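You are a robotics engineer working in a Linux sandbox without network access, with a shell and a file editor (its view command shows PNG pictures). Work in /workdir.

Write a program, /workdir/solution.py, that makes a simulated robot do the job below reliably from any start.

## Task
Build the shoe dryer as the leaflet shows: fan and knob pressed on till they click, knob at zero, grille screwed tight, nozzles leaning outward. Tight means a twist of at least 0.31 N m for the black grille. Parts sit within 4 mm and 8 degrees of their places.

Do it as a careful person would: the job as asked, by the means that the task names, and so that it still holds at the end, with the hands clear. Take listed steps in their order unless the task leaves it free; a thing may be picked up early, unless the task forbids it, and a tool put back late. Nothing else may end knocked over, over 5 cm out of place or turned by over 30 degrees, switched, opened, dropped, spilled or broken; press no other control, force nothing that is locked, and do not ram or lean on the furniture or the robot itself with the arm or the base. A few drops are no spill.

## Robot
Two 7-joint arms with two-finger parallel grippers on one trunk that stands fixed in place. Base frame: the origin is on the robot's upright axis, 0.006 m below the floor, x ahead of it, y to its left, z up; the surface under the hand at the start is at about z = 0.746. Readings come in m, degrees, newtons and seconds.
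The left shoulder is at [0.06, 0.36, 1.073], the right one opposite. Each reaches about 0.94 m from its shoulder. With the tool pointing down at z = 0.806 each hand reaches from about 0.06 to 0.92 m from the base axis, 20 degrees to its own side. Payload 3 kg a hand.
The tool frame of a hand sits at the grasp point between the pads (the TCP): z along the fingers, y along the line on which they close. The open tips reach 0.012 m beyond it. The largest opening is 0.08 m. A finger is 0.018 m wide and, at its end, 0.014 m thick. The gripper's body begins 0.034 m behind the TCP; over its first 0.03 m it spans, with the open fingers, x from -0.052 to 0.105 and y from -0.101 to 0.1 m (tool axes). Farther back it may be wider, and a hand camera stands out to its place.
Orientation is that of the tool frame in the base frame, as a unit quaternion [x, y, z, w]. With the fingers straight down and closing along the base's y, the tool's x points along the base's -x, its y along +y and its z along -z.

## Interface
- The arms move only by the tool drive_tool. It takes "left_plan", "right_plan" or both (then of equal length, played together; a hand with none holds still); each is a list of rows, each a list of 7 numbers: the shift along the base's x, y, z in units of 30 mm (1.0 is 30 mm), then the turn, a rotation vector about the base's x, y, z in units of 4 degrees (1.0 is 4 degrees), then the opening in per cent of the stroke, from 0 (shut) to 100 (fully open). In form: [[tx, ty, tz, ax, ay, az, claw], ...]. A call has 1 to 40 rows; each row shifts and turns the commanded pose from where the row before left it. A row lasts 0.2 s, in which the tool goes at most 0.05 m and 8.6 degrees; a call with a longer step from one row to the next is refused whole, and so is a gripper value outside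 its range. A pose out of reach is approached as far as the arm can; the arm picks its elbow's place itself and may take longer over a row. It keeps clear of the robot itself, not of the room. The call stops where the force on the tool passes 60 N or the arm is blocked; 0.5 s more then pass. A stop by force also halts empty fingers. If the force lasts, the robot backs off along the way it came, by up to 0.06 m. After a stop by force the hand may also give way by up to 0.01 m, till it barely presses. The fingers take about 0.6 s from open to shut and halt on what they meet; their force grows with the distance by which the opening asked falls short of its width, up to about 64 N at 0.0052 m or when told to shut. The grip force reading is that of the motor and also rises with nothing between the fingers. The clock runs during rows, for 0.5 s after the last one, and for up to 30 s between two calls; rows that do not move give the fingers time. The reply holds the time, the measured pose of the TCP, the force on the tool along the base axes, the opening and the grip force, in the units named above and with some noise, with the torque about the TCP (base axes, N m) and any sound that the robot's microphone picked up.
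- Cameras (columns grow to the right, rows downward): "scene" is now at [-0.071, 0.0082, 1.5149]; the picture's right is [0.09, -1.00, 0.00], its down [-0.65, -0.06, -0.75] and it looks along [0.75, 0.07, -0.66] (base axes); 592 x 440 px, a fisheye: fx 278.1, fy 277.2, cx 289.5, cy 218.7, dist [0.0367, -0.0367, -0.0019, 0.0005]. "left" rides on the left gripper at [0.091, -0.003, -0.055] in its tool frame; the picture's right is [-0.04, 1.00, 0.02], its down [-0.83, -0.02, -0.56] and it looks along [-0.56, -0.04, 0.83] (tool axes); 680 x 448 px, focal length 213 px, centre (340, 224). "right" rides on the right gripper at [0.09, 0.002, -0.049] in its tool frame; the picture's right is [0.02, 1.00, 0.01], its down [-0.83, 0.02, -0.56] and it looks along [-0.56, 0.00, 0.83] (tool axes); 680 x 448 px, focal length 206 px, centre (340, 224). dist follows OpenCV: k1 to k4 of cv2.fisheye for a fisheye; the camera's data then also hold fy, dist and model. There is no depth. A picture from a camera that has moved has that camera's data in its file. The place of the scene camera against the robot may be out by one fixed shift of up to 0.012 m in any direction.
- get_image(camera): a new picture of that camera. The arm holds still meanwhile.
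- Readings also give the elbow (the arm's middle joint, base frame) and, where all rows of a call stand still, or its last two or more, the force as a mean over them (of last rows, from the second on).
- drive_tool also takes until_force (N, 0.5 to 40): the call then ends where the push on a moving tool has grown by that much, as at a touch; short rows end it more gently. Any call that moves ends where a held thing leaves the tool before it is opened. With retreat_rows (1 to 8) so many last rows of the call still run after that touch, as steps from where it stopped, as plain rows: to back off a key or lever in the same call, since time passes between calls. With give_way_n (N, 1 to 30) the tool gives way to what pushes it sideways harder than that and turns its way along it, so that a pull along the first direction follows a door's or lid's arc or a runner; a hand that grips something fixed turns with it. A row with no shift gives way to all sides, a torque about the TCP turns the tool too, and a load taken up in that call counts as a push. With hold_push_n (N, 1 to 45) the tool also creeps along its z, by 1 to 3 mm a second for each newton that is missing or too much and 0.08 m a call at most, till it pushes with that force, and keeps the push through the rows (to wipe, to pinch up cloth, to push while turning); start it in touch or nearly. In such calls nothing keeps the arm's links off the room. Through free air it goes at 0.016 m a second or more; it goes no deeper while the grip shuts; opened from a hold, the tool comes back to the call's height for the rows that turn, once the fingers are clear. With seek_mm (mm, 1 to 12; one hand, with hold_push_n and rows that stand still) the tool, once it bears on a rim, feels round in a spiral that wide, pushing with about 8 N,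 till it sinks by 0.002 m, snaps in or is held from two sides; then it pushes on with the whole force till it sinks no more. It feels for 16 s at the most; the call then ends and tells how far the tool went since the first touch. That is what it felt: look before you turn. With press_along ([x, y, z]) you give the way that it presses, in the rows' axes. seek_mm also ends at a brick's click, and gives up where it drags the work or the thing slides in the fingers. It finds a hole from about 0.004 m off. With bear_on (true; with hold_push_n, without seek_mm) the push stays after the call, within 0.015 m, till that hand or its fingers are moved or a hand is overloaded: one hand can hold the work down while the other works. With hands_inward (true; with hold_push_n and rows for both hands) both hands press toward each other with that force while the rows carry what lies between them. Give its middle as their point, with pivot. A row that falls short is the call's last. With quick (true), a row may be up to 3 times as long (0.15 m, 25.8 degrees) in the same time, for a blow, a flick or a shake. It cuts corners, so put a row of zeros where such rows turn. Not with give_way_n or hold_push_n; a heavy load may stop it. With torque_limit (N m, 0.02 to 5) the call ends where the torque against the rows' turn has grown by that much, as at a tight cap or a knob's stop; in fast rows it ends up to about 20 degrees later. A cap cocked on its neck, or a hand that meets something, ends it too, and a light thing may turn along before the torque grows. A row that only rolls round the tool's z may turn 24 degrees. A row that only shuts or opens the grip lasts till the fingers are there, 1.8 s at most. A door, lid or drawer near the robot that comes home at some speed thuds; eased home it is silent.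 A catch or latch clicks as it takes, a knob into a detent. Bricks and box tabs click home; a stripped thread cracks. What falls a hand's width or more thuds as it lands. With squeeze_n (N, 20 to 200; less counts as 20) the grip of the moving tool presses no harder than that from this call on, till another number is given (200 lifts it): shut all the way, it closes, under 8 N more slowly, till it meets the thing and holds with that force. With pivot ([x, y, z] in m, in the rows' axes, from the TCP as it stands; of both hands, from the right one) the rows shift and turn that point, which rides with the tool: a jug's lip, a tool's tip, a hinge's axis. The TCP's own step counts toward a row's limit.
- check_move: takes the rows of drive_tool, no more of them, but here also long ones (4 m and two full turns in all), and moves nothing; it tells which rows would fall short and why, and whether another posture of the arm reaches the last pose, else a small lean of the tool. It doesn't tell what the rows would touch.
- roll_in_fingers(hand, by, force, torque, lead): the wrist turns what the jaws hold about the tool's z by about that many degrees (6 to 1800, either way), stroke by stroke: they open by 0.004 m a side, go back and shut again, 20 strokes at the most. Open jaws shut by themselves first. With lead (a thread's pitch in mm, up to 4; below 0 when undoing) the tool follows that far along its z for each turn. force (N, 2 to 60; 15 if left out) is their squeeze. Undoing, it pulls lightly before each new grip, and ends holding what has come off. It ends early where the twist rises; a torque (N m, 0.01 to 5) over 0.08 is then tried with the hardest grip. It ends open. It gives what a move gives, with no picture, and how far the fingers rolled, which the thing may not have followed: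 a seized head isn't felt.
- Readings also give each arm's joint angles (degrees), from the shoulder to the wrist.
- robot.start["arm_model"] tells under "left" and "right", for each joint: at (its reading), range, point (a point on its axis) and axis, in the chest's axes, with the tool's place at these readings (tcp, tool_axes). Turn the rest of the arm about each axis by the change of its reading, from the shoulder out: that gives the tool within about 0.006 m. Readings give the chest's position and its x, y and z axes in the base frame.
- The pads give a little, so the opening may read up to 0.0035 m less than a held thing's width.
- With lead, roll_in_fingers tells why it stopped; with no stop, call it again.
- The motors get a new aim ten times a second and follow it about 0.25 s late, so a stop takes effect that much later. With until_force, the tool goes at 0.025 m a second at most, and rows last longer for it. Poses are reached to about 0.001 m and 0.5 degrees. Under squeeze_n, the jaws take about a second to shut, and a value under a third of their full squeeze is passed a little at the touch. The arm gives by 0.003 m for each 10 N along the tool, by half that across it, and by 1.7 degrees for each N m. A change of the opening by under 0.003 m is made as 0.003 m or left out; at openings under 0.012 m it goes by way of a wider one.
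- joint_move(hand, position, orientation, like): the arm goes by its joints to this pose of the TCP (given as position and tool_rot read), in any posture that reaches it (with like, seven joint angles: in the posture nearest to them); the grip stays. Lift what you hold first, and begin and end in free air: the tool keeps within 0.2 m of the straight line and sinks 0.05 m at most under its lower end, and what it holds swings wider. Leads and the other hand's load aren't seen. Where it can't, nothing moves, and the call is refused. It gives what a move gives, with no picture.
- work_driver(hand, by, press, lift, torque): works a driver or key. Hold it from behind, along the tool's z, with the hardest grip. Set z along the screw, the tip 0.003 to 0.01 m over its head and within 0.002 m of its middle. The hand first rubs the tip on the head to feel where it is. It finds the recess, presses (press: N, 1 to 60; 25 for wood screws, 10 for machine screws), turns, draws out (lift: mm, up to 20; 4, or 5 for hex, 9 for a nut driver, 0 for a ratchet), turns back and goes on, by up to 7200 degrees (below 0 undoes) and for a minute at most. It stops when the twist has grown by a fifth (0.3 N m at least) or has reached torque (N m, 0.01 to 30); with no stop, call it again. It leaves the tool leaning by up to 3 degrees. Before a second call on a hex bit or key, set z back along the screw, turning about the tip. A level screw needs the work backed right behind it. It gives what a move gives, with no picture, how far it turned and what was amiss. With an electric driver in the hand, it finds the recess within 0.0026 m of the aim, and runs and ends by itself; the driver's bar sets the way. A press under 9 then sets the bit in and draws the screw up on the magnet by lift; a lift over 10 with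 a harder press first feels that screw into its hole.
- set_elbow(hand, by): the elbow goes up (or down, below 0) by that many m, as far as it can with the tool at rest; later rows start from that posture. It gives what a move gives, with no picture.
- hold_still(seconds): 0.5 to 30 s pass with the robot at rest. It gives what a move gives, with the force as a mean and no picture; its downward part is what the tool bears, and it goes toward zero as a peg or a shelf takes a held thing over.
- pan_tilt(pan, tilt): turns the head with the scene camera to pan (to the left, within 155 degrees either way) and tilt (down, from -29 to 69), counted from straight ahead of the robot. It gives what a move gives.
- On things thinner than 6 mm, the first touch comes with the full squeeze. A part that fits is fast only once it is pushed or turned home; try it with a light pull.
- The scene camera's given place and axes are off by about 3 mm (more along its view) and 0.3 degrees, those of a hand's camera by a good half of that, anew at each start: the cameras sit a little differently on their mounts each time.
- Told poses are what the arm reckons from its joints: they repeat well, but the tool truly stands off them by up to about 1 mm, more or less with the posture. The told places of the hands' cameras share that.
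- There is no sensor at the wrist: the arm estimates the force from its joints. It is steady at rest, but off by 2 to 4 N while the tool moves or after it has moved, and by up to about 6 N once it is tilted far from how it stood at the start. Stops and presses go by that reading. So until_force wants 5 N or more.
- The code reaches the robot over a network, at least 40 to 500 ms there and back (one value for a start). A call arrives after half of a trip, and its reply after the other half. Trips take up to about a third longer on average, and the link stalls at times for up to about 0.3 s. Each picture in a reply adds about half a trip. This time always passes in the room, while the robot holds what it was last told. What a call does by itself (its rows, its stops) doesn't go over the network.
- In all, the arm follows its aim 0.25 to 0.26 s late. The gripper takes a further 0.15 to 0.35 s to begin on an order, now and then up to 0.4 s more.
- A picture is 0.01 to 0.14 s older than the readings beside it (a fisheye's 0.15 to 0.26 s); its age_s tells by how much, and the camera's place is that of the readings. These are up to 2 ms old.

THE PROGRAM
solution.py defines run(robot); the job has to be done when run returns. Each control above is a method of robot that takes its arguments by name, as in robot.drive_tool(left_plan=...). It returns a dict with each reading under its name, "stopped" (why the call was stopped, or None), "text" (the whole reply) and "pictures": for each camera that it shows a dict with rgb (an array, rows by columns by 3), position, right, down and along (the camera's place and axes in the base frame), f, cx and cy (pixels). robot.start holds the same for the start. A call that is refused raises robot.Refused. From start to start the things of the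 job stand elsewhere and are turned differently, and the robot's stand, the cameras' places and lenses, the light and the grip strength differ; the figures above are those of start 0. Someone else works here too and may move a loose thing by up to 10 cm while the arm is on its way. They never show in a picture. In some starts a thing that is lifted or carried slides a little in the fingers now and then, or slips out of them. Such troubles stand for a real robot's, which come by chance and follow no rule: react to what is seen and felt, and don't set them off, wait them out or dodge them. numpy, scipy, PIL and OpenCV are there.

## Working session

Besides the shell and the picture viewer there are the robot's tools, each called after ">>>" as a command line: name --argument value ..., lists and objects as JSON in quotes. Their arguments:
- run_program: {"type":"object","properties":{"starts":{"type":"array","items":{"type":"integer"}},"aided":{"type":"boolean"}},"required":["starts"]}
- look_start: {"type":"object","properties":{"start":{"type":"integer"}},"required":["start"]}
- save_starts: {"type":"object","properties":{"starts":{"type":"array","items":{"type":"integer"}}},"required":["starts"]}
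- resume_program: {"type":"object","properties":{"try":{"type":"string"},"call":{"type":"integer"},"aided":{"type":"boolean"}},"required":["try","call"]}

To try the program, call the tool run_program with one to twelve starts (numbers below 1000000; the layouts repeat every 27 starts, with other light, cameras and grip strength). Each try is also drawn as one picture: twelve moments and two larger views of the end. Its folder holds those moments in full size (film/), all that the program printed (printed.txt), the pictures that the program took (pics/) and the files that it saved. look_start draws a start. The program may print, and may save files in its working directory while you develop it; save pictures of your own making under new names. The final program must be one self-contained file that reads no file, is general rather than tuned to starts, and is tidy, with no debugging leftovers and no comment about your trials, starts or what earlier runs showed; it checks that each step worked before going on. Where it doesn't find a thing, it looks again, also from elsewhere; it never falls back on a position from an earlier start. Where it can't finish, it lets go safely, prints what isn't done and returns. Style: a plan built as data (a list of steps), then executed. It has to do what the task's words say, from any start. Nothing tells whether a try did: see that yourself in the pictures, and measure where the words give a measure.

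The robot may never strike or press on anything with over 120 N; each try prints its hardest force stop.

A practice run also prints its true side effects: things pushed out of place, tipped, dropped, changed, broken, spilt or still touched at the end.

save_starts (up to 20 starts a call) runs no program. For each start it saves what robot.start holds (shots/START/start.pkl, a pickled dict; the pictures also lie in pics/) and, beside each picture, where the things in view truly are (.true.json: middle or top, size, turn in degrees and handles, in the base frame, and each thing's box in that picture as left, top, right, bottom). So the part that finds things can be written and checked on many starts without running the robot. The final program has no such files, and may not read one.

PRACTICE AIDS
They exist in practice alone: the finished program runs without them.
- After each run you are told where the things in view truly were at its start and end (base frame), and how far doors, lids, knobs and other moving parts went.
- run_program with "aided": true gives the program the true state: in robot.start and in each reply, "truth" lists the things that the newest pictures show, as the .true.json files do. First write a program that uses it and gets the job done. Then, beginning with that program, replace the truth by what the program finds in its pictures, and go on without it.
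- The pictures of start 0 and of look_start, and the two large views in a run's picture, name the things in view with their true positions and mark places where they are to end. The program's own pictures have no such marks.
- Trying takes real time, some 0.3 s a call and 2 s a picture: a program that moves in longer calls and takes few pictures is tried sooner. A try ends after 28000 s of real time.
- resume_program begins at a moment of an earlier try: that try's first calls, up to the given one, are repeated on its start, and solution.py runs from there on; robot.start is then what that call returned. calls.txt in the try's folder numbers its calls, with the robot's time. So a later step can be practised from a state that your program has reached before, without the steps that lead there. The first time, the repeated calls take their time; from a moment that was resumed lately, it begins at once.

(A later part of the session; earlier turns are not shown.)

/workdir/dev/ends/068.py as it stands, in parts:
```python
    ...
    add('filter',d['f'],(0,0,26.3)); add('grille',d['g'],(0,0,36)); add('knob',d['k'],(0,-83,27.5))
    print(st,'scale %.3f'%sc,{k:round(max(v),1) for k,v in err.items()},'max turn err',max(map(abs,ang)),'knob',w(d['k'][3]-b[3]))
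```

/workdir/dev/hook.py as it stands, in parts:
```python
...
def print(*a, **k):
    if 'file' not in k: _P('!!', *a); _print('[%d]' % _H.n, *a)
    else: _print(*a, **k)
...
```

View /workdir/runs/068_start187/film.png

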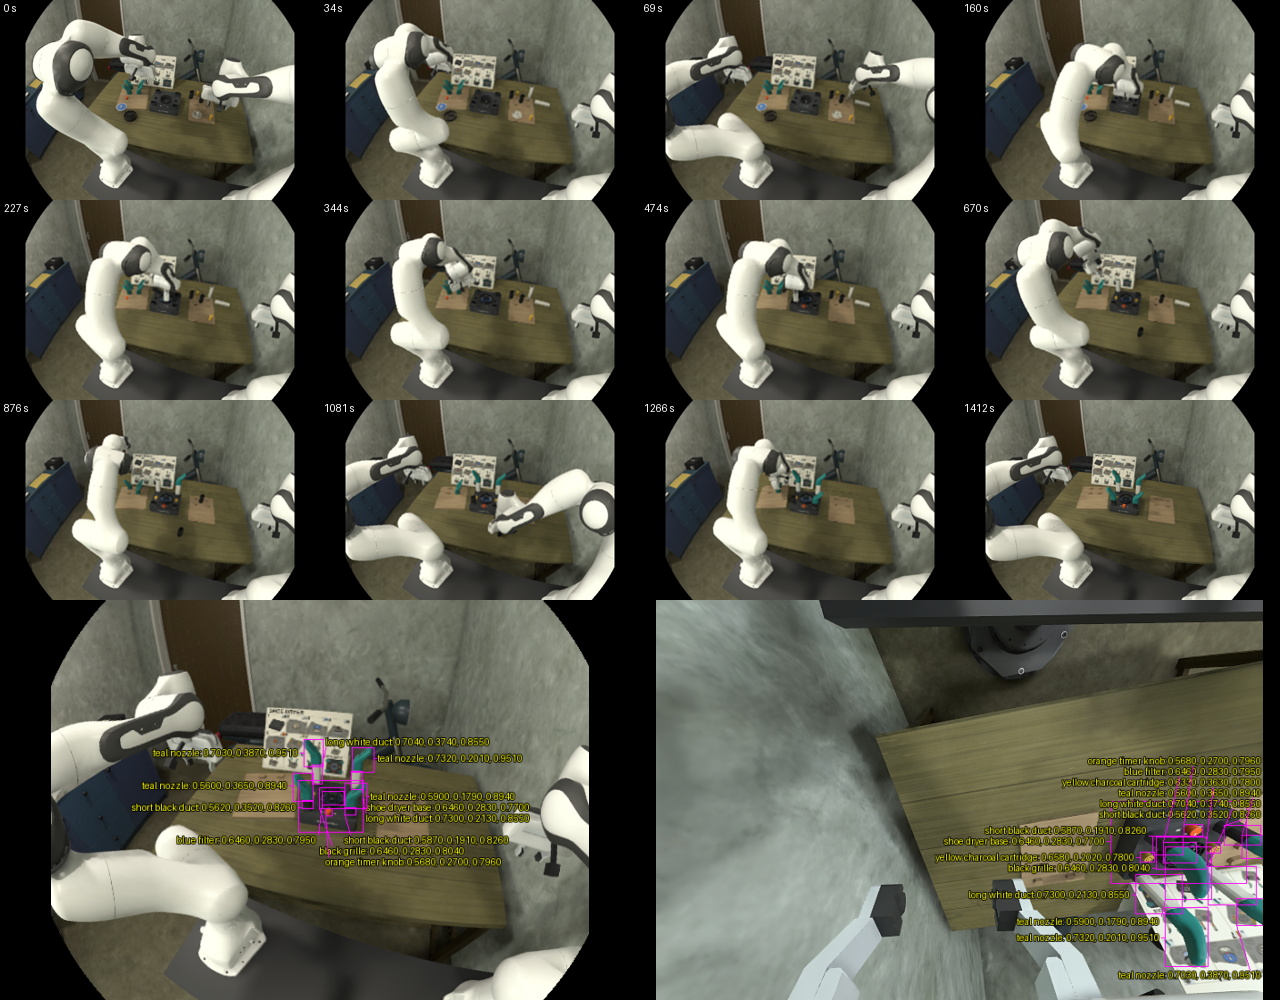

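>>> run_program --starts '[193,194,195,196,197,198,199,200,201,202,203,204]'

```text
start 193: the program ran to its end; ended at 1038 s after 702 calls; force stops 0; side effects: none; picture: runs/069_start193/film.png
truly, at the start (base frame, m): shoe dryer base middle [0.75, -0.088, 0.773], turned -104.0 degrees; short black duct middle [0.824, -0.321, 0.78], turned 104.0 degrees; teal nozzle middle [0.935, 0.242, 0.791], turned 82.0 degrees; short black duct middle [0.695, -0.412, 0.78], turned -104.0 degrees; teal nozzle middle [0.862, 0.251, 0.791], turned 82.0 degrees; long white duct middle [0.768, -0.391, 0.808], turned 6.0 degrees; teal nozzle middle [0.921, 0.134, 0.791], turned -98.0 degrees; long white duct middle [0.768, -0.287, 0.808], turned -55.0 degrees; teal nozzle middle [0.798, 0.154, 0.791], turned 124.0 degrees; yellow charcoal cartridge middle [0.649, -0.479, 0.746], turned 162.0 degrees; yellow charcoal cartridge middle [0.559, -0.381, 0.765], turned -109.0 degrees; blue filter middle [0.722, 0.333, 0.749], turned -60.0 degrees; white fan wheel middle [0.62, -0.29, 0.754], turned -109.0 degrees; black grille middle [0.662, 0.117, 0.755], turned 56.0 degrees; orange timer knob middle [0.804, 0.221, 0.75], turned -94.0 degrees; duct board middle [0.68, -0.352, 0.743], turned -109.0 degrees
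truly, at the end (base frame, m): shoe dryer base middle [0.71, -0.08, 0.773], turned -104.0 degrees; short black duct middle [0.619, -0.142, 0.83], turned -104.0 degrees; teal nozzle middle [0.662, 0.03, 0.898], turned 77.0 degrees; short black duct middle [0.659, 0.017, 0.83], turned -103.0 degrees; teal nozzle middle [0.615, -0.154, 0.898], turned -104.0 degrees; long white duct middle [0.76, -0.177, 0.858], turned 76.0 degrees; teal nozzle middle [0.803, -0.005, 0.956], turned 76.0 degrees; long white duct middle [0.801, -0.017, 0.858], turned 76.0 degrees; teal nozzle middle [0.757, -0.19, 0.956], turned -104.0 degrees; yellow charcoal cartridge middle [0.69, -0.16, 0.783], turned -105.0 degrees; yellow charcoal cartridge middle [0.73, 0.001, 0.783], turned -31.0 degrees; blue filter middle [0.71, -0.08, 0.798], turned -81.0 degrees; black grille middle [0.71, -0.08, 0.808], turned -45.0 degrees; orange timer knob middle [0.632, -0.061, 0.799], turned -105.0 degrees
The shoe dryer is built.

start 194: the program ran to its end; ended at 1183 s after 771 calls; force stops 0; side effects: none; picture: runs/069_start194/film.png
truly, at the start (base frame, m): shoe dryer base middle [0.736, 0.021, 0.781], turned -77.0 degrees; short black duct middle [0.834, -0.142, 0.788], turned -127.0 degrees; teal nozzle middle [0.767, 0.47, 0.8], turned 72.0 degrees; short black duct middle [0.836, -0.419, 0.754], turned 20.0 degrees; teal nozzle middle [0.667, 0.414, 0.8], turned 13.0 degrees; long white duct middle [0.87, -0.264, 0.818], turned -120.0 degrees; teal nozzle middle [0.77, 0.355, 0.8], turned -41.0 degrees; long white duct middle [0.934, -0.326, 0.818], turned 19.0 degrees; teal nozzle middle [0.683, 0.269, 0.8], turned -66.0 degrees; yellow charcoal cartridge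 middle [0.941, -0.192, 0.773], turned 120.0 degrees; yellow charcoal cartridge middle [0.72, -0.342, 0.773], turned -77.0 degrees; blue filter middle [0.536, 0.347, 0.756], turned 114.0 degrees; white fan wheel middle [0.724, -0.229, 0.762], turned -77.0 degrees; black grille middle [0.594, 0.2, 0.765], turned 173.0 degrees; orange timer knob middle [0.603, 0.415, 0.757], turned -13.0 degrees; nozzle board middle [0.672, 0.324, 0.75], turned -68.0 degrees
truly, at the end (base frame, m): shoe dryer base middle [0.698, 0.011, 0.781], turned -78.0 degrees; short black duct middle [0.607, 0.079, 0.84], turned -78.0 degrees; teal nozzle middle [0.752, 0.123, 0.971], turned 103.0 degrees; short black duct middle [0.641, -0.088, 0.84], turned 101.0 degrees; teal nozzle middle [0.644, -0.102, 0.911], turned -78.0 degrees; long white duct middle [0.754, 0.109, 0.87], turned 102.0 degrees; teal nozzle middle [0.603, 0.093, 0.911], turned 102.0 degrees; long white duct middle [0.789, -0.058, 0.87], turned 102.0 degrees; teal nozzle middle [0.792, -0.072, 0.971], turned -78.0 degrees; yellow charcoal cartridge middle [0.715, -0.073, 0.791], turned 126.0 degrees; yellow charcoal cartridge middle [0.681, 0.094, 0.791], turned 16.0 degrees; blue filter middle [0.698, 0.011, 0.808], turned 77.0 degrees; black grille middle [0.698, 0.011, 0.817], turned -140.0 degrees; orange timer knob middle [0.617, -0.006, 0.809], turned -78.0 degrees
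knob: the knob is turned another way than it seemed
knob: the knob is turned another way than it seemed
The shoe dryer is built.

start 195: the program ran to its end; ended at 896 s after 579 calls; force stops 0; side effects: none; picture: runs/069_start195/film.png
truly, at the start (base frame, m): shoe dryer base middle [0.735, 0.123, 0.789], turned -93.0 degrees; short black duct middle [0.737, -0.129, 0.795], turned 76.0 degrees; teal nozzle middle [0.863, 0.474, 0.806], turned 99.0 degrees; short black duct middle [0.749, -0.196, 0.795], turned 0.0 degrees; teal nozzle middle [0.798, 0.509, 0.806], turned 35.0 degrees; long white duct middle [0.837, -0.206, 0.824], turned 15.0 degrees; teal nozzle middle [0.88, 0.37, 0.806], turned -81.0 degrees; long white duct middle [0.783, -0.105, 0.824], turned -109.0 degrees; teal nozzle middle [0.776, 0.337, 0.806], turned 84.0 degrees; yellow charcoal cartridge middle [0.748, -0.283, 0.781], turned 51.0 degrees; yellow charcoal cartridge middle [0.609, -0.247, 0.781], turned -96.0 degrees; blue filter middle [0.647, 0.469, 0.764], turned -140.0 degrees; white fan wheel middle [0.649, -0.146, 0.77], turned -96.0 degrees; black grille middle [0.637, 0.332, 0.773], turned -36.0 degrees; orange timer knob middle [0.741, 0.422, 0.765], turned 116.0 degrees; duct board middle [0.72, -0.192, 0.759], turned -96.0 degrees
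truly, at the end (base frame, m): shoe dryer base middle [0.734, 0.122, 0.789], turned -93.0 degrees; short black duct middle [0.657, 0.044, 0.845], turned 86.0 degrees; teal nozzle middle [0.668, 0.221, 0.913], turned 87.0 degrees; short black duct middle [0.667, 0.209, 0.845], turned -93.0 degrees; teal nozzle middle [0.657, 0.031, 0.913], turned -94.0 degrees; long white duct middle [0.802, 0.037, 0.873], turned 87.0 degrees; teal nozzle middle [0.802, 0.024, 0.97], turned -93.0 degrees; long white duct middle [0.812, 0.2, 0.873], turned -94.0 degrees; teal nozzle middle [0.813, 0.213, 0.97], turned 86.0 degrees; yellow charcoal cartridge middle [0.729, 0.04, 0.8], turned 78.0 degrees; yellow charcoal cartridge middle [0.739, 0.204, 0.798], turned -134.0 degrees; blue filter middle [0.735, 0.123, 0.814], turned -174.0 degrees; black grille middle [0.734, 0.122, 0.823], turned -8.0 degrees; orange timer knob middle [0.655, 0.127, 0.815], turned -92.0 degrees
The shoe dryer is built.

start 196: the program ran to its end; ended at 983 s after 669 calls; force stops 0; side effects: none; picture: runs/069_start196/film.png
truly, at the start (base frame, m): shoe dryer base middle [0.72, 0.126, 0.781], turned -91.0 degrees; short black duct middle [0.799, -0.099, 0.788], turned -37.0 degrees; teal nozzle middle [0.836, 0.488, 0.799], turned 69.0 degrees; short black duct middle [0.833, -0.28, 0.788], turned -52.0 degrees; teal nozzle middle [0.74, 0.487, 0.799], turned -127.0 degrees; long white duct middle [0.903, -0.079, 0.816], turned 132.0 degrees; teal nozzle middle [0.839, 0.331, 0.799], turned -91.0 degrees; long white duct middle [0.847, -0.194, 0.816], turned -92.0 degrees; teal nozzle middle [0.737, 0.343, 0.799], turned 2.0 degrees; yellow charcoal cartridge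 middle [0.93, -0.306, 0.754], turned 6.0 degrees; yellow charcoal cartridge middle [0.702, -0.262, 0.773], turned -84.0 degrees; blue filter middle [0.603, 0.446, 0.757], turned 150.0 degrees; white fan wheel middle [0.719, -0.154, 0.762], turned -84.0 degrees; black grille middle [0.622, 0.327, 0.766], turned 59.0 degrees; orange timer knob middle [0.689, 0.392, 0.758], turned -180.0 degrees; nozzle board middle [0.716, 0.388, 0.752], turned -91.0 degrees
truly, at the end (base frame, m): shoe dryer base middle [0.72, 0.126, 0.781], turned -91.0 degrees; short black duct middle [0.649, 0.209, 0.837], turned -91.0 degrees; teal nozzle middle [0.792, 0.03, 0.963], turned -90.0 degrees; short black duct middle [0.647, 0.045, 0.837], turned -91.0 degrees; teal nozzle middle [0.794, 0.22, 0.963], turned 89.0 degrees; long white duct middle [0.792, 0.043, 0.866], turned 89.0 degrees; teal nozzle middle [0.649, 0.222, 0.906], turned 90.0 degrees; long white duct middle [0.794, 0.207, 0.866], turned 89.0 degrees; teal nozzle middle [0.647, 0.032, 0.906], turned -91.0 degrees; yellow charcoal cartridge middle [0.72, 0.043, 0.792], turned 77.0 degrees; yellow charcoal cartridge middle [0.721, 0.209, 0.791], turned -91.0 degrees; blue filter middle [0.72, 0.125, 0.806], turned 126.0 degrees; black grille middle [0.72, 0.126, 0.816], turned -81.0 degrees; orange timer knob middle [0.64, 0.127, 0.807], turned -90.0 degrees
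The shoe dryer is built.

start 197: the program ran to its end; ended at 839 s after 586 calls; force stops 0; side effects: none; picture: runs/069_start197/film.png
truly, at the start (base frame, m): shoe dryer base middle [0.688, 0.001, 0.775], turned -81.0 degrees; short black duct middle [0.868, -0.18, 0.782], turned -121.0 degrees; teal nozzle middle [0.78, 0.444, 0.785], turned 109.0 degrees; short black duct middle [0.823, -0.231, 0.782], turned -178.0 degrees; teal nozzle middle [0.658, 0.372, 0.792], turned 117.0 degrees; long white duct middle [0.856, -0.344, 0.81], turned 149.0 degrees; teal nozzle middle [0.776, 0.313, 0.792], turned -63.0 degrees; long white duct middle [0.866, -0.269, 0.81], turned 90.0 degrees; teal nozzle middle [0.681, 0.259, 0.792], turned 152.0 degrees; yellow charcoal cartridge middle [0.788, -0.387, 0.749], turned 13.0 degrees; yellow charcoal cartridge middle [0.644, -0.335, 0.768], turned -83.0 degrees; blue filter middle [0.547, 0.366, 0.751], turned 103.0 degrees; white fan wheel middle [0.659, -0.229, 0.757], turned -83.0 degrees; black grille middle [0.582, 0.2, 0.76], turned 112.0 degrees; orange timer knob middle [0.58, 0.275, 0.752], turned 160.0 degrees; duct board middle [0.738, -0.257, 0.746], turned -83.0 degrees
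truly, at the end (base frame, m): shoe dryer base middle [0.687, 0.002, 0.775], turned -81.0 degrees; short black duct middle [0.629, -0.088, 0.83], turned -81.0 degrees; teal nozzle middle [0.631, -0.101, 0.897], turned -81.0 degrees; short black duct middle [0.605, 0.071, 0.83], turned 98.0 degrees; teal nozzle middle [0.743, 0.104, 0.953], turned 99.0 degrees; long white duct middle [0.746, 0.091, 0.858], turned 99.0 degrees; teal nozzle middle [0.604, 0.083, 0.897], turned 98.0 degrees; long white duct middle [0.769, -0.067, 0.858], turned 100.0 degrees; teal nozzle middle [0.771, -0.08, 0.953], turned -81.0 degrees; yellow charcoal cartridge middle [0.7, -0.078, 0.785], turned 8.0 degrees; yellow charcoal cartridge middle [0.675, 0.08, 0.785], turned -3.0 degrees; blue filter middle [0.688, 0.002, 0.8], turned 58.0 degrees; black grille middle [0.687, 0.002, 0.809], turned 112.0 degrees; orange timer knob middle [0.611, -0.01, 0.801], turned -80.0 degrees
The shoe dryer is built.

start 198: the program ran to its end; ended at 796 s after 578 calls; force stops 0; side effects: none; picture: runs/069_start198/film.png
truly, at the start (base frame, m): shoe dryer base middle [0.632, 0.213, 0.788], turned 1.0 degrees; short black duct middle [0.766, 0.022, 0.795], turned -43.0 degrees; teal nozzle middle [0.759, 0.549, 0.806], turned 100.0 degrees; short black duct middle [0.677, -0.234, 0.763], turned 168.0 degrees; teal nozzle middle [0.595, 0.655, 0.766], turned 86.0 degrees; long white duct middle [0.792, -0.073, 0.823], turned 154.0 degrees; teal nozzle middle [0.777, 0.448, 0.806], turned -80.0 degrees; long white duct middle [0.703, -0.083, 0.823], turned 108.0 degrees; teal nozzle middle [0.709, 0.436, 0.806], turned -80.0 degrees; yellow charcoal cartridge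 middle [0.634, -0.14, 0.781], turned -92.0 degrees; yellow charcoal cartridge middle [0.572, -0.137, 0.781], turned -92.0 degrees; blue filter middle [0.502, 0.514, 0.763], turned 26.0 degrees; white fan wheel middle [0.605, -0.034, 0.77], turned -92.0 degrees; black grille middle [0.616, 0.403, 0.774], turned -152.0 degrees; orange timer knob middle [0.614, 0.514, 0.765], turned 45.0 degrees; duct board middle [0.679, -0.075, 0.759], turned -92.0 degrees
truly, at the end (base frame, m): shoe dryer base middle [0.631, 0.213, 0.788], turned 1.0 degrees; short black duct middle [0.551, 0.14, 0.844], turned 1.0 degrees; teal nozzle middle [0.724, 0.287, 0.969], turned 1.0 degrees; short black duct middle [0.713, 0.143, 0.844], turned -180.0 degrees; teal nozzle middle [0.538, 0.14, 0.912], turned -179.0 degrees; long white duct middle [0.711, 0.287, 0.873], turned 1.0 degrees; teal nozzle middle [0.726, 0.143, 0.912], turned 1.0 degrees; long white duct middle [0.548, 0.284, 0.873], turned -179.0 degrees; teal nozzle middle [0.535, 0.284, 0.969], turned -178.0 degrees; yellow charcoal cartridge middle [0.711, 0.215, 0.798], turned -102.0 degrees; yellow charcoal cartridge middle [0.549, 0.212, 0.798], turned -115.0 degrees; blue filter middle [0.631, 0.213, 0.813], turned -12.0 degrees; black grille middle [0.631, 0.213, 0.823], turned 116.0 degrees; orange timer knob middle [0.632, 0.135, 0.815], turned 0.0 degrees
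second short duct: the short duct is not where it was
The shoe dryer is built.

start 199: the program ran to its end; ended at 1402 s after 748 calls; force stops 0; side effects: none; picture: runs/069_start199/film.png
truly, at the start (base frame, m): shoe dryer base middle [0.702, 0.073, 0.784], turned -89.0 degrees; short black duct middle [0.739, -0.191, 0.791], turned 92.0 degrees; teal nozzle middle [0.809, 0.447, 0.802], turned -3.0 degrees; short black duct middle [0.772, -0.256, 0.791], turned -69.0 degrees; teal nozzle middle [0.694, 0.418, 0.802], turned -155.0 degrees; long white duct middle [0.83, -0.21, 0.819], turned 77.0 degrees; teal nozzle middle [0.804, 0.281, 0.802], turned -91.0 degrees; long white duct middle [0.748, -0.12, 0.811], turned -133.0 degrees; teal nozzle middle [0.726, 0.282, 0.802], turned -91.0 degrees; yellow charcoal cartridge middle [0.756, -0.325, 0.777], turned -20.0 degrees; yellow charcoal cartridge middle [0.609, -0.31, 0.777], turned -88.0 degrees; blue filter middle [0.532, 0.426, 0.761], turned -146.0 degrees; white fan wheel middle [0.633, -0.208, 0.766], turned -88.0 degrees; black grille middle [0.595, 0.295, 0.77], turned 152.0 degrees; orange timer knob middle [0.605, 0.387, 0.762], turned -24.0 degrees; nozzle board middle [0.681, 0.339, 0.756], turned -91.0 degrees
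truly, at the end (base frame, m): shoe dryer base middle [0.712, 0.068, 0.784], turned -105.0 degrees; short black duct middle [0.624, 0.01, 0.839], turned 75.0 degrees; teal nozzle middle [0.804, 0.138, 0.96], turned 75.0 degrees; short black duct middle [0.665, 0.163, 0.839], turned -104.0 degrees; teal nozzle middle [0.756, -0.039, 0.96], turned -105.0 degrees; long white duct middle [0.759, -0.027, 0.867], turned 75.0 degrees; teal nozzle middle [0.668, 0.176, 0.905], turned 76.0 degrees; long white duct middle [0.8, 0.126, 0.867], turned -104.0 degrees; teal nozzle middle [0.621, -0.002, 0.905], turned -105.0 degrees; yellow charcoal cartridge middle [0.691, -0.009, 0.794], turned 125.0 degrees; yellow charcoal cartridge middle [0.733, 0.145, 0.794], turned 44.0 degrees; blue filter middle [0.712, 0.069, 0.809], turned 148.0 degrees; black grille middle [0.712, 0.068, 0.818], turned 167.0 degrees; orange timer knob middle [0.638, 0.088, 0.81], turned -104.0 degrees
grille: the base is not where it was
The shoe dryer is built.

start 200: the program ran to its end; ended at 1205 s after 688 calls; force stops 0; side effects: none; picture: runs/069_start200/film.png
truly, at the start (base frame, m): shoe dryer base middle [0.634, 0.004, 0.781], turned -91.0 degrees; short black duct middle [0.722, -0.326, 0.787], turned -180.0 degrees; teal nozzle middle [0.812, 0.391, 0.798], turned 45.0 degrees; short black duct middle [0.669, -0.389, 0.787], turned 122.0 degrees; teal nozzle middle [0.741, 0.339, 0.799], turned 96.0 degrees; long white duct middle [0.828, -0.208, 0.808], turned 80.0 degrees; teal nozzle middle [0.832, 0.237, 0.799], turned -84.0 degrees; long white duct middle [0.787, -0.386, 0.815], turned -110.0 degrees; teal nozzle middle [0.754, 0.228, 0.799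], turned -84.0 degrees; yellow charcoal cartridge middle [0.727, -0.405, 0.773], turned 149.0 degrees; yellow charcoal cartridge middle [0.556, -0.365, 0.773], turned -95.0 degrees; blue filter middle [0.578, 0.343, 0.757], turned -176.0 degrees; white fan wheel middle [0.593, -0.265, 0.763], turned -95.0 degrees; black grille middle [0.63, 0.213, 0.766], turned -56.0 degrees; orange timer knob middle [0.672, 0.326, 0.758], turned 112.0 degrees; nozzle board middle [0.701, 0.278, 0.752], turned -84.0 degrees
truly, at the end (base frame, m): shoe dryer base middle [0.635, 0.004, 0.781], turned -91.0 degrees; short black duct middle [0.562, -0.074, 0.835], turned 89.0 degrees; teal nozzle middle [0.703, -0.089, 0.957], turned -91.0 degrees; short black duct middle [0.565, 0.086, 0.835], turned 88.0 degrees; teal nozzle middle [0.707, 0.094, 0.957], turned 89.0 degrees; long white duct middle [0.703, -0.077, 0.863], turned 88.0 degrees; teal nozzle middle [0.566, 0.099, 0.902], turned 88.0 degrees; long white duct middle [0.707, 0.082, 0.863], turned -91.0 degrees; teal nozzle middle [0.561, -0.087, 0.902], turned -92.0 degrees; yellow charcoal cartridge middle [0.632, -0.076, 0.79], turned -78.0 degrees; yellow charcoal cartridge middle [0.637, 0.083, 0.79], turned -9.0 degrees; blue filter middle [0.634, 0.003, 0.805], turned 155.0 degrees; black grille middle [0.635, 0.004, 0.814], turned 19.0 degrees; orange timer knob middle [0.557, 0.006, 0.806], turned -91.0 degrees
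The shoe dryer is built.

start 201: the program ran to its end; ended at 882 s after 624 calls; force stops 0; side effects: none; picture: runs/069_start201/film.png
truly, at the start (base frame, m): shoe dryer base middle [0.631, 0.068, 0.783], turned -90.0 degrees; short black duct middle [0.666, -0.198, 0.79], turned -41.0 degrees; teal nozzle middle [0.76, 0.375, 0.801], turned 83.0 degrees; short black duct middle [0.762, -0.05, 0.758], turned 154.0 degrees; teal nozzle middle [0.685, 0.384, 0.801], turned 83.0 degrees; long white duct middle [0.655, -0.133, 0.817], turned -42.0 degrees; teal nozzle middle [0.747, 0.268, 0.801], turned -97.0 degrees; long white duct middle [0.797, -0.326, 0.81], turned 47.0 degrees; teal nozzle middle [0.652, 0.261, 0.801], turned 158.0 degrees; yellow charcoal cartridge middle [0.794, -0.17, 0.768], turned -39.0 degrees; yellow charcoal cartridge middle [0.54, -0.277, 0.776], turned -90.0 degrees; blue filter middle [0.523, 0.44, 0.76], turned -6.0 degrees; white fan wheel middle [0.567, -0.175, 0.765], turned -90.0 degrees; black grille middle [0.479, 0.255, 0.766], turned -19.0 degrees; orange timer knob middle [0.612, 0.398, 0.761], turned -167.0 degrees; nozzle board middle [0.633, 0.336, 0.755], turned -97.0 degrees
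truly, at the end (base frame, m): shoe dryer base middle [0.631, 0.068, 0.783], turned -90.0 degrees; short black duct middle [0.56, 0.147, 0.838], turned -89.0 degrees; teal nozzle middle [0.56, 0.16, 0.904], turned 91.0 degrees; short black duct middle [0.56, -0.012, 0.838], turned 91.0 degrees; teal nozzle middle [0.561, -0.025, 0.904], turned -90.0 degrees; long white duct middle [0.701, 0.148, 0.866], turned -90.0 degrees; teal nozzle middle [0.702, -0.025, 0.96], turned -90.0 degrees; long white duct middle [0.701, -0.012, 0.866], turned 90.0 degrees; teal nozzle middle [0.702, 0.16, 0.96], turned 90.0 degrees; yellow charcoal cartridge middle [0.63, 0.148, 0.792], turned 76.0 degrees; yellow charcoal cartridge middle [0.631, -0.012, 0.792], turned -28.0 degrees; blue filter middle [0.632, 0.068, 0.808], turned -37.0 degrees; black grille middle [0.631, 0.068, 0.817], turned 84.0 degrees; orange timer knob middle [0.553, 0.068, 0.809], turned -90.0 degrees
The shoe dryer is built.

start 202: the program ran to its end; ended at 994 s after 631 calls; force stops 0; side effects: none; picture: runs/069_start202/film.png
truly, at the start (base frame, m): shoe dryer base middle [0.635, 0.095, 0.783], turned -179.0 degrees; short black duct middle [0.904, -0.299, 0.757], turned 72.0 degrees; teal nozzle middle [0.815, 0.457, 0.801], turned 56.0 degrees; short black duct middle [0.834, -0.099, 0.789], turned -67.0 degrees; teal nozzle middle [0.705, 0.468, 0.801], turned 20.0 degrees; long white duct middle [0.717, -0.161, 0.818], turned 159.0 degrees; teal nozzle middle [0.797, 0.304, 0.801], turned -87.0 degrees; long white duct middle [0.785, -0.205, 0.818], turned -69.0 degrees; teal nozzle middle [0.724, 0.3, 0.801], turned -87.0 degrees; yellow charcoal cartridge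 middle [0.715, -0.275, 0.775], turned 100.0 degrees; yellow charcoal cartridge middle [0.598, -0.239, 0.775], turned -93.0 degrees; blue filter middle [0.592, 0.469, 0.759], turned -173.0 degrees; white fan wheel middle [0.632, -0.135, 0.764], turned -93.0 degrees; black grille middle [0.564, 0.272, 0.768], turned 77.0 degrees; orange timer knob middle [0.629, 0.393, 0.76], turned -114.0 degrees; nozzle board middle [0.678, 0.355, 0.754], turned -87.0 degrees
truly, at the end (base frame, m): shoe dryer base middle [0.635, 0.095, 0.783], turned -179.0 degrees; short black duct middle [0.553, 0.167, 0.839], turned 0.0 degrees; teal nozzle middle [0.731, 0.024, 0.964], turned 1.0 degrees; short black duct middle [0.716, 0.169, 0.839], turned 1.0 degrees; teal nozzle middle [0.541, 0.022, 0.964], turned -179.0 degrees; long white duct middle [0.717, 0.023, 0.868], turned -179.0 degrees; teal nozzle middle [0.54, 0.166, 0.907], turned 180.0 degrees; long white duct middle [0.554, 0.022, 0.868], turned 0.0 degrees; teal nozzle middle [0.729, 0.169, 0.907], turned 1.0 degrees; yellow charcoal cartridge middle [0.716, 0.095, 0.792], turned 68.0 degrees; yellow charcoal cartridge middle [0.552, 0.094, 0.792], turned -83.0 degrees; blue filter middle [0.636, 0.095, 0.808], turned 158.0 degrees; black grille middle [0.635, 0.095, 0.817], turned 75.0 degrees; orange timer knob middle [0.634, 0.174, 0.809], turned 179.0 degrees
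The shoe dryer is built.

start 203: the program ran to its end; ended at 965 s after 635 calls; force stops 0; side effects: none; picture: runs/069_start203/film.png
truly, at the start (base frame, m): shoe dryer base middle [0.66, 0.11, 0.785], turned -82.0 degrees; short black duct middle [0.732, -0.152, 0.792], turned 59.0 degrees; teal nozzle middle [0.731, 0.607, 0.762], turned 153.0 degrees; short black duct middle [0.706, -0.067, 0.792], turned -21.0 degrees; teal nozzle middle [0.623, 0.483, 0.804], turned 50.0 degrees; long white duct middle [0.759, -0.235, 0.821], turned -101.0 degrees; teal nozzle middle [0.727, 0.332, 0.804], turned -93.0 degrees; long white duct middle [0.839, -0.1, 0.821], turned -96.0 degrees; teal nozzle middle [0.631, 0.322, 0.804], turned 12.0 degrees; yellow charcoal cartridge middle [0.803, -0.221, 0.778], turned 124.0 degrees; yellow charcoal cartridge middle [0.604, -0.234, 0.778], turned -83.0 degrees; blue filter middle [0.497, 0.474, 0.761], turned 167.0 degrees; white fan wheel middle [0.619, -0.124, 0.766], turned -83.0 degrees; black grille middle [0.523, 0.33, 0.77], turned -30.0 degrees; orange timer knob middle [0.585, 0.415, 0.762], turned 157.0 degrees; duct board middle [0.701, -0.153, 0.755], turned -83.0 degrees
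truly, at the end (base frame, m): shoe dryer base middle [0.66, 0.11, 0.785], turned -82.0 degrees; short black duct middle [0.575, 0.183, 0.843], turned 98.0 degrees; teal nozzle middle [0.573, 0.197, 0.912], turned 98.0 degrees; short black duct middle [0.598, 0.017, 0.843], turned -83.0 degrees; teal nozzle middle [0.746, 0.023, 0.97], turned -82.0 degrees; long white duct middle [0.721, 0.203, 0.872], turned -82.0 degrees; teal nozzle middle [0.6, 0.003, 0.912], turned -83.0 degrees; long white duct middle [0.744, 0.037, 0.872], turned -82.0 degrees; teal nozzle middle [0.719, 0.216, 0.97], turned 97.0 degrees; yellow charcoal cartridge middle [0.671, 0.027, 0.795], turned 119.0 degrees; yellow charcoal cartridge middle [0.649, 0.193, 0.795], turned -155.0 degrees; blue filter middle [0.66, 0.11, 0.811], turned 135.0 degrees; black grille middle [0.66, 0.11, 0.82], turned -11.0 degrees; orange timer knob middle [0.58, 0.099, 0.812], turned -82.0 degrees; nozzle board middle [0.619, 0.395, 0.756], turned -93.0 degrees
The shoe dryer is built.

start 204: the program ran to its end; ended at 1303 s after 636 calls; force stops 0; side effects: none; picture: runs/069_start204/film.png
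truly, at the start (base frame, m): shoe dryer base middle [0.675, 0.061, 0.78], turned -85.0 degrees; short black duct middle [0.801, -0.313, 0.787], turned -80.0 degrees; teal nozzle middle [0.734, 0.453, 0.798], turned 107.0 degrees; short black duct middle [0.754, -0.306, 0.787], turned 70.0 degrees; teal nozzle middle [0.665, 0.431, 0.798], turned 107.0 degrees; long white duct middle [0.815, -0.219, 0.816], turned 176.0 degrees; teal nozzle middle [0.768, 0.342, 0.798], turned -73.0 degrees; long white duct middle [0.747, -0.131, 0.816], turned 11.0 degrees; teal nozzle middle [0.685, 0.303, 0.798], turned 20.0 degrees; yellow charcoal cartridge middle [0.701, -0.295, 0.773], turned 97.0 degrees; yellow charcoal cartridge middle [0.592, -0.295, 0.773], turned -89.0 degrees; blue filter middle [0.533, 0.467, 0.756], turned 35.0 degrees; white fan wheel middle [0.618, -0.189, 0.762], turned -89.0 degrees; black grille middle [0.551, 0.252, 0.765], turned 39.0 degrees; orange timer knob middle [0.646, 0.338, 0.757], turned -145.0 degrees; nozzle board middle [0.639, 0.363, 0.751], turned -73.0 degrees
truly, at the end (base frame, m): shoe dryer base middle [0.674, 0.061, 0.78], turned -85.0 degrees; short black duct middle [0.596, 0.136, 0.837], turned -85.0 degrees; teal nozzle middle [0.61, -0.04, 0.905], turned -85.0 degrees; short black duct middle [0.609, -0.027, 0.837], turned 95.0 degrees; teal nozzle middle [0.595, 0.149, 0.905], turned 95.0 degrees; long white duct middle [0.741, 0.148, 0.866], turned 95.0 degrees; teal nozzle middle [0.754, -0.028, 0.963], turned -85.0 degrees; long white duct middle [0.753, -0.015, 0.866], turned 95.0 degrees; teal nozzle middle [0.74, 0.161, 0.963], turned 95.0 degrees; yellow charcoal cartridge middle [0.68, -0.021, 0.79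], turned 8.0 degrees; yellow charcoal cartridge middle [0.667, 0.143, 0.79], turned -9.0 degrees; blue filter middle [0.675, 0.06, 0.806], turned -11.0 degrees; black grille middle [0.674, 0.061, 0.815], turned 32.0 degrees; orange timer knob middle [0.595, 0.054, 0.807], turned -85.0 degrees
first high nozzle: the left arm stopped: out of reach
The shoe dryer is built.
```

```bash
cd /workdir/dev; cat > ends/069.py <<'E'
D={
193:dict(b=(710,-80,773,-104),s=[(619,-142,830,-104),(659,17,830,-103)],l=[(760,-177,858,76),(801,-17,858,76)],n=[(662,30,898,77),(615,-154,898,-104),(803,-5,956,76),(757,-190,956,-104)],c=[(690,-160,783),(730,1,783)],f=(710,-80,798),g=(710,-80,808),k=(632,-61,799,-105)),
194:dict(b=(698,11,781,-78),s=[(607,79,840,-78),(641,-88,840,101)],l=[(754,109,870,102),(789,-58,870,102)],n=[(752,123,971,103),(644,-102,911,-78),(603,93,911,102),(792,-72,971,-78)],c=[(715,-73,791),(681,94,791)],f=(698,11,808),g=(698,11,817),k=(617,-6,809,-78)),
195:dict(b=(734,122,789,-93),s=[(657,44,845,86),(667,209,845,-93)],l=[(802,37,873,87),(812,200,873,-94)],n=[(668,221,913,87),(657,31,913,-94),(802,24,970,-93),(813,213,970,86)],c=[(729,40,800),(739,204,798)],f=(735,123,814),g=(734,122,823),k=(655,127,815,-92)),
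196:dict(b=(720,126,781,-91),s=[(649,209,837,-91),(647,45,837,-91)],l=[(792,43,866,89),(794,207,866,89)],n=[(792,30,963,-90),(794,220,963,89),(649,222,906,90),(647,32,906,-91)],c=[(720,43,792),(721,209,791)],f=(720,125,806),g=(720,126,816),k=(640,127,807,-90)),
197:dict(b=(687,2,775,-81),s=[(629,-88,830,-81),(605,71,830,98)],l=[(746,91,858,99),(769,-67,858,100)],n=[(631,-101,897,-81),(743,104,953,99),(604,83,897,98),(771,-80,953,-81)],c=[(700,-78,785),(675,80,785)],f=(688,2,800),g=(687,2,809),k=(611,-10,801,-80)),
198:dict(b=(631,213,788,1),s=[(551,140,844,1),(713,143,844,-180)],l=[(711,287,873,1),(548,284,873,-179)],n=[(724,287,969,1),(538,140,912,-179),(726,143,912,1),(535,284,969,-178)],c=[(711,215,798),(549,212,798)],f=(631,213,813),g=(631,213,823),k=(632,135,815,0)),
199:dict(b=(712,68,784,-105),s=[(624,10,839,75),(665,163,839,-104)],l=[(759,-27,867,75),(800,126,867,-104)],n=[(804,138,960,75),(756,-39,960,-105),(668,176,905,76),(621,-2,905,-105)],c=[(691,-9,794),(733,145,794)],f=(712,69,809),g=(712,68,818),k=(638,88,810,-104)),
200:dict(b=(635,4,781,-91),s=[(562,-74,835,89),(565,86,835,88)],l=[(703,-77,863,88),(707,82,863,-91)],n=[(703,-89,957,-91),(707,94,957,89),(566,99,902,88),(561,-87,902,-92)],c=[(632,-76,790),(637,83,790)],f=(634,3,805),g=(635,4,814),k=(557,6,806,-91)),
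201:dict(b=(631,68,783,-90),s=[(560,147,838,-89),(560,-12,838,91)],l=[(701,148,866,-90),(701,-12,866,90)],n=[(560,160,904,91),(561,-25,904,-90),(702,-25,960,-90),(702,160,960,90)],c=[(630,148,792),(631,-12,792)],f=(632,68,808),g=(631,68,817),k=(553,68,809,-90)),
202:dict(b=(635,95,783,-179),s=[(553,167,839,0),(716,169,839,1)],l=[(717,23,868,-179),(554,22,868,0)],n=[(731,24,964,1),(541,22,964,-179),(540,166,907,180),(729,169,907,1)],c=[(716,95,792),(552,94,792)],f=(636,95,808),g=(635,95,817),k=(634,174,809,179)),
203:dict(b=(660,110,785,-82),s=[(575,183,843,98),(598,17,843,-83)],l=[(721,203,872,-82),(744,37,872,-82)],n=[(573,197,912,98),(746,23,970,-82),(600,3,912,-83),(719,216,970,97)],c=[(671,27,795),(649,193,795)],f=(660,110,811),g=(660,110,820),k=(580,99,812,-82)),
204:dict(b=(674,61,780,-85),s=[(596,136,837,-85),(609,-27,837,95)],l=[(741,148,866,95),(753,-15,866,95)],n=[(610,-40,905,-85),(595,149,905,95),(754,-28,963,-85),(740,161,963,95)],c=[(680,-21,790),(667,143,790)],f=(675,60,806),g=(674,61,815),k=(595,54,807,-85)),
}
E
sed -n '/^import numpy/,$p' ends/068.py | sed 's/round(max(v),1)/float(round(max(v),1))/' >> ends/069.py; python3 ends/069.py; ls ../runs/069_start199/pics | tr '\n' ' ' | cut -c1-1500; echo; ls ../runs/069_start194/pics | tail -5; ls ../runs/069_start199/film
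```

```text
193 scale 0.957 {'short': 0.8, 'long': 0.9, 'nozzle': 1.6, 'cart': 1.2, 'filter': 0.2, 'grille': 0.5, 'knob': 1.0} max turn err 1.0 knob -1.0
194 scale 0.991 {'short': 1.2, 'long': 1.6, 'nozzle': 2.3, 'cart': 1.0, 'filter': 0.9, 'grille': 0.3, 'knob': 0.9} max turn err 1.0 knob 0.0
195 scale 0.955 {'short': 1.7, 'long': 1.6, 'nozzle': 2.1, 'cart': 1.6, 'filter': 1.4, 'grille': 0.4, 'knob': 0.9} max turn err 1.0 knob 1.0
196 scale 0.954 {'short': 1.0, 'long': 1.0, 'nozzle': 1.2, 'cart': 2.3, 'filter': 1.0, 'grille': 0.7, 'knob': 1.0} max turn err 1.0 knob 1.0
197 scale 0.933 {'short': 1.0, 'long': 2.0, 'nozzle': 1.6, 'cart': 1.5, 'filter': 1.1, 'grille': 0.4, 'knob': 0.6} max turn err 1.0 knob 1.0
198 scale 0.946 {'short': 0.8, 'long': 1.1, 'nozzle': 1.0, 'cart': 1.6, 'filter': 0.1, 'grille': 0.9, 'knob': 1.2} max turn err 1.0 knob -1.0
199 scale 0.921 {'short': 0.8, 'long': 1.1, 'nozzle': 1.4, 'cart': 1.1, 'filter': 1.3, 'grille': 0.8, 'knob': 0.7} max turn err 1.0 knob 1.0
200 scale 0.929 {'short': 1.5, 'long': 1.4, 'nozzle': 1.9, 'cart': 1.6, 'filter': 1.5, 'grille': 0.4, 'knob': 1.2} max turn err 1.0 knob 0.0
201 scale 0.927 {'short': 1.0, 'long': 0.7, 'nozzle': 1.0, 'cart': 1.1, 'filter': 1.2, 'grille': 0.6, 'knob': 1.1} max turn err 1.0 knob 0.0
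202 scale 0.952 {'short': 1.6, 'long': 1.6, 'nozzle': 1.4, 'cart': 1.7, 'filter': 1.0, 'grille': 0.3, 'knob': 0.4} max turn err 1.0 knob -2.0
203 scale 0.972 {'short': 0.8, 'long': 1.1, 'nozzle': 1.8, 'cart': 0.7, 'filter': 0.4, 'grille': 0.0, 'knob': 0.4} max turn err 1.0 knob 0.0
204 scale 0.952 {'short': 1.5, 'long': 2.6, 'nozzle': 2.6, 'cart': 1.3, 'filter': 1.7, 'grille': 0.7, 'knob': 0.9} max turn err 0.0 knob 0.0
000_left.json 000_left.png 000_right.json 000_right.png 000_scene.json 000_scene.png 007_left.json 007_left.png 008_right.json 008_right.png 017_left.json 017_left.png 021_left.json 021_left.png 026_left.json 026_left.png 030_left.json 030_left.png 033_left.json 033_left.png 037_left.json 037_left.png 049_right.json 049_right.png 052_right.json 052_right.png 057_right.json 057_right.png 061_right.json 061_right.png 064_right.json 064_right.png 068_right.json 068_right.png 073_right.json 073_right.png 077_right.json 077_right.png 080_right.json 080_right.png 084_right.json 084_right.png 088_right.json 088_right.png 091_right.json 091_right.png 095_right.json 095_right.png 111_left.json 111_left.png 114_left.json 114_left.png 138_left.json 138_left.png 141_left.json 141_left.png 144_left.json 144_left.png 149_left.json 149_left.png 152_left.json 152_left.png 157_left.json 157_left.png 159_left.json 159_left.png 163_left.json 163_left.png 169_left.json 169_left.png 172_left.json 172_left.png 175_left.json 175_left.png 179_left.json 179_left.png 184_left.json 184_left.png 186_left.json 186_left.png 191_left.json 191_left.png 193_left.json 193_left.png 196_left.json 196_left.png 216_left.json 216_left.png 219_left.json 219_left.png 240_left.json 240_left.png 243_left.json 243_left.png 245_left.json 245_left.png 248_left.json 248_left.png 258_left.json 258_left.png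 260_left.json 260_left.png 264_left.json 264_left.png 268_left.json 268_left.png 272_left.json 272_left.png 284_left.j

818_left.png
820_left.json
820_left.png
822_left.json
822_left.png
00_0s.png
01_36s.png
02_82s.png
03_157s.png
04_219s.png
05_345s.png
06_477s.png
07_730s.png
08_854s.png
09_1001s.png
10_1233s.png
11_1402s.png
```

View /workdir/runs/069_start199/film.png

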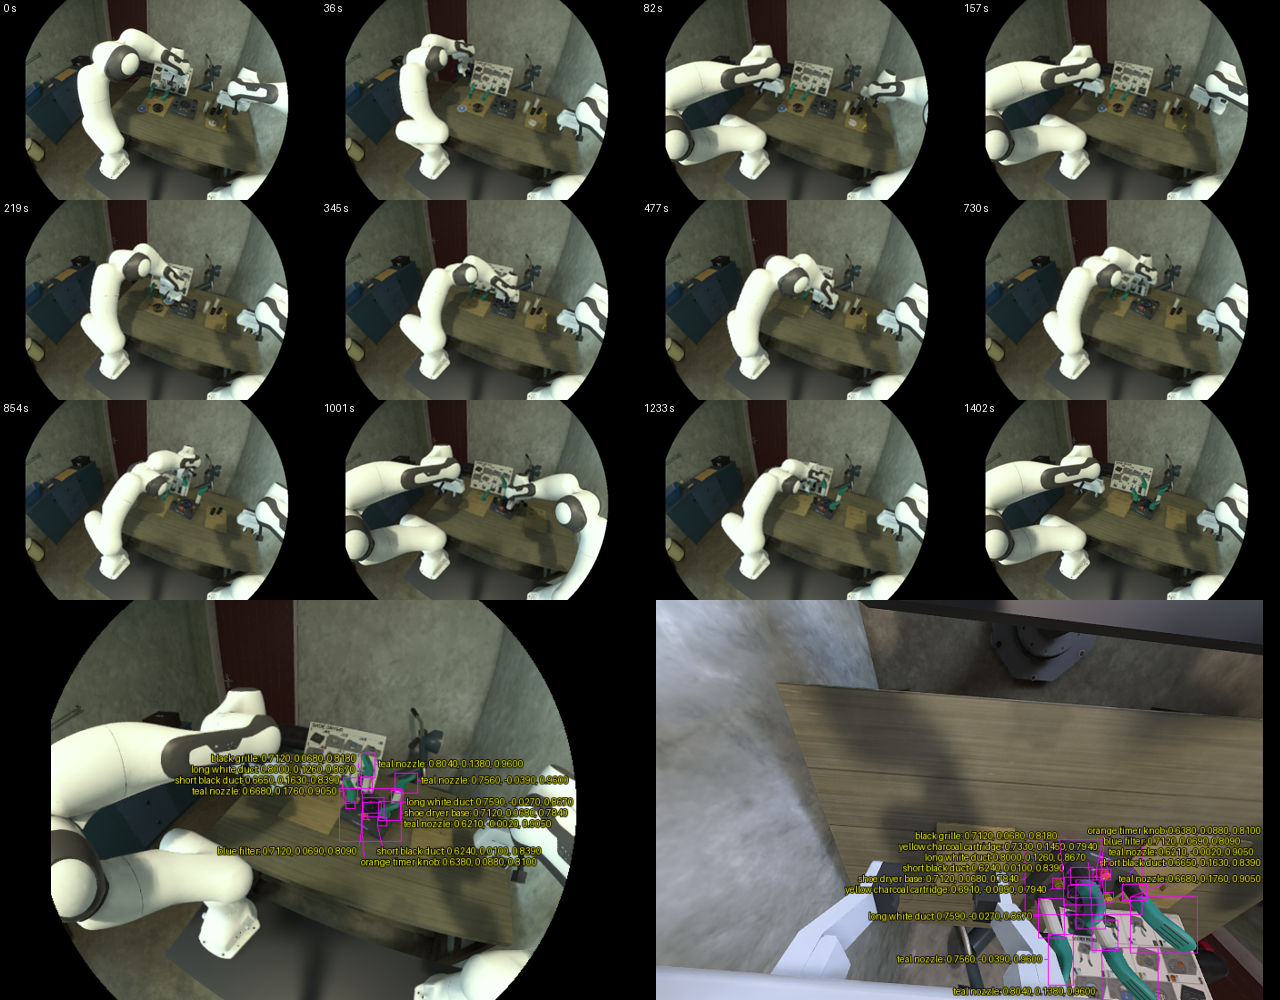

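```bash
cd /workdir; sed -n 160,300p runs/069_start199/calls.txt | awk '{printf "%s:%s:%s ", $1,$2,substr($4,1,5)}'; python3 - <<'E'
import cv2,numpy as np,glob
fs=sorted(glob.glob('/workdir/runs/069_start199/pics/*_left.png'))
fs=[f for f in fs if 169<=int(f.split('/')[-1][:3])<=300]
print([f.split('/')[-1][:3] for f in fs])
ims=[]
for f in fs[:20]:
    im=cv2.resize(cv2.imread(f)[40:400,130:550],(360,308)); cv2.putText(im,f.split('/')[-1][:3],(5,20),0,0.7,(0,255,255),2); ims.append(im)
while len(ims)%5: ims.append(ims[0]*0)
cv2.imwrite('/workdir/view/g199.png',np.vstack([np.hstack(ims[i:i+5]) for i in range(0,len(ims),5)]))
fs=sorted(glob.glob('/workdir/runs/069_start194/pics/*.png'))[-3:]
cv2.imwrite('/workdir/view/k194.png',np.hstack([cv2.resize(cv2.imread(f)[40:400,170:530],None,fx=1.7,fy=1.7,interpolation=cv2.INTER_CUBIC) for f in fs]))
E
```

```text
160:260.8:drive 161:262.3:drive 162:262.6:get_i 163:264.2:drive 164:264.5:get_i 165:266.1:drive 166:267.8:drive 167:268.1:get_i 168:270.3:hold_ 169:271.7:drive 170:273.2:drive 171:282.0:drive 172:290.9:drive 173:299.7:drive 174:301.1:drive 175:302.2:drive 176:303.3:drive 177:304.4:drive 178:305.4:drive 179:306.9:drive 180:308.4:drive 181:311.5:drive 182:312.9:set_e 183:316.1:drive 184:316.5:get_i 185:317.9:drive 186:319.9:drive 187:320.2:get_i 188:321.6:drive 189:323.4:hold_ 190:324.9:drive 191:326.3:drive 192:335.2:drive 193:344.8:drive 194:347.5:drive 195:351.4:drive 196:352.6:drive 197:353.7:drive 198:355.0:drive 199:356.1:drive 200:357.1:drive 201:358.3:drive 202:359.8:drive 203:362.9:drive 204:366.2:drive 205:366.5:get_i 206:369.5:drive 207:372.4:drive 208:372.8:get_i 209:375.9:drive 210:376.3:get_i 211:378.4:drive 212:380.3:drive 213:380.6:get_i 214:383.7:drive 215:385.5:drive 216:387.9:drive 217:389.5:drive 218:393.1:joint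 219:395.0:drive 220:397.6:drive 221:399.5:drive 222:399.9:get_i 223:403.0:drive 224:403.4:get_i 225:406.3:drive 226:408.2:drive 227:408.5:get_i 228:411.3:drive 229:414.1:drive 230:415.3:drive 231:415.6:get_i 232:417.0:drive 233:418.9:drive 234:420.2:drive 235:420.6:get_i 236:422.0:drive 237:423.4:drive 238:424.9:drive 239:426.3:drive 240:428.3:drive 241:429.6:drive 242:431.0:drive 243:434.1:drive 244:436.2:drive 245:437.5:drive 246:437.8:get_i 247:439.2:drive 248:440.9:drive 249:441.3:get_i 250:442.7:drive 251:444.6:hold_ 252:446.0:drive 253:446.4:get_i 254:448.2:drive 255:450.0:hold_ 256:450.4:get_i 257:452.3:drive 258:454.2:drive 259:456.2:drive 260:457.2:drive 261:457.5:get_i 262:459.2:drive 263:459.6:get_i 264:461.6:drive 265:464.7:drive 266:466.4:drive 267:467.8:drive 268:468.2:get_i 269:470.4:drive 270:470.8:get_i 271:472.1:drive 272:474.1:drive 273:474.4:get_i 274:475.7:drive 275:476.7:drive 276:477.8:drive 277:478.8:drive 278:479.9:drive 279:480.9:drive 280:482.0:drive 281:483.0:drive 282:484.1:drive 283:485.1:drive 284:486.6:drive 285:488.1:drive 286:489.5:drive 287:489.8:get_i 288:505.3:drive 289:507.5:drive 290:509.9:drive 291:511.6:drive 292:513.0:drive 293:514.6:joint 294:516.9:drive 295:518.8:drive 296:521.2:drive 297:522.2:drive 298:522.5:get_i 299:523.8:drive 300:525.5:drive ['169', '172', '175', '179', '184', '186', '191', '193', '196', '216', '219', '240', '243', '245', '248', '258', '260', '264', '268', '272', '284', '287', '291', '294', '300']
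```

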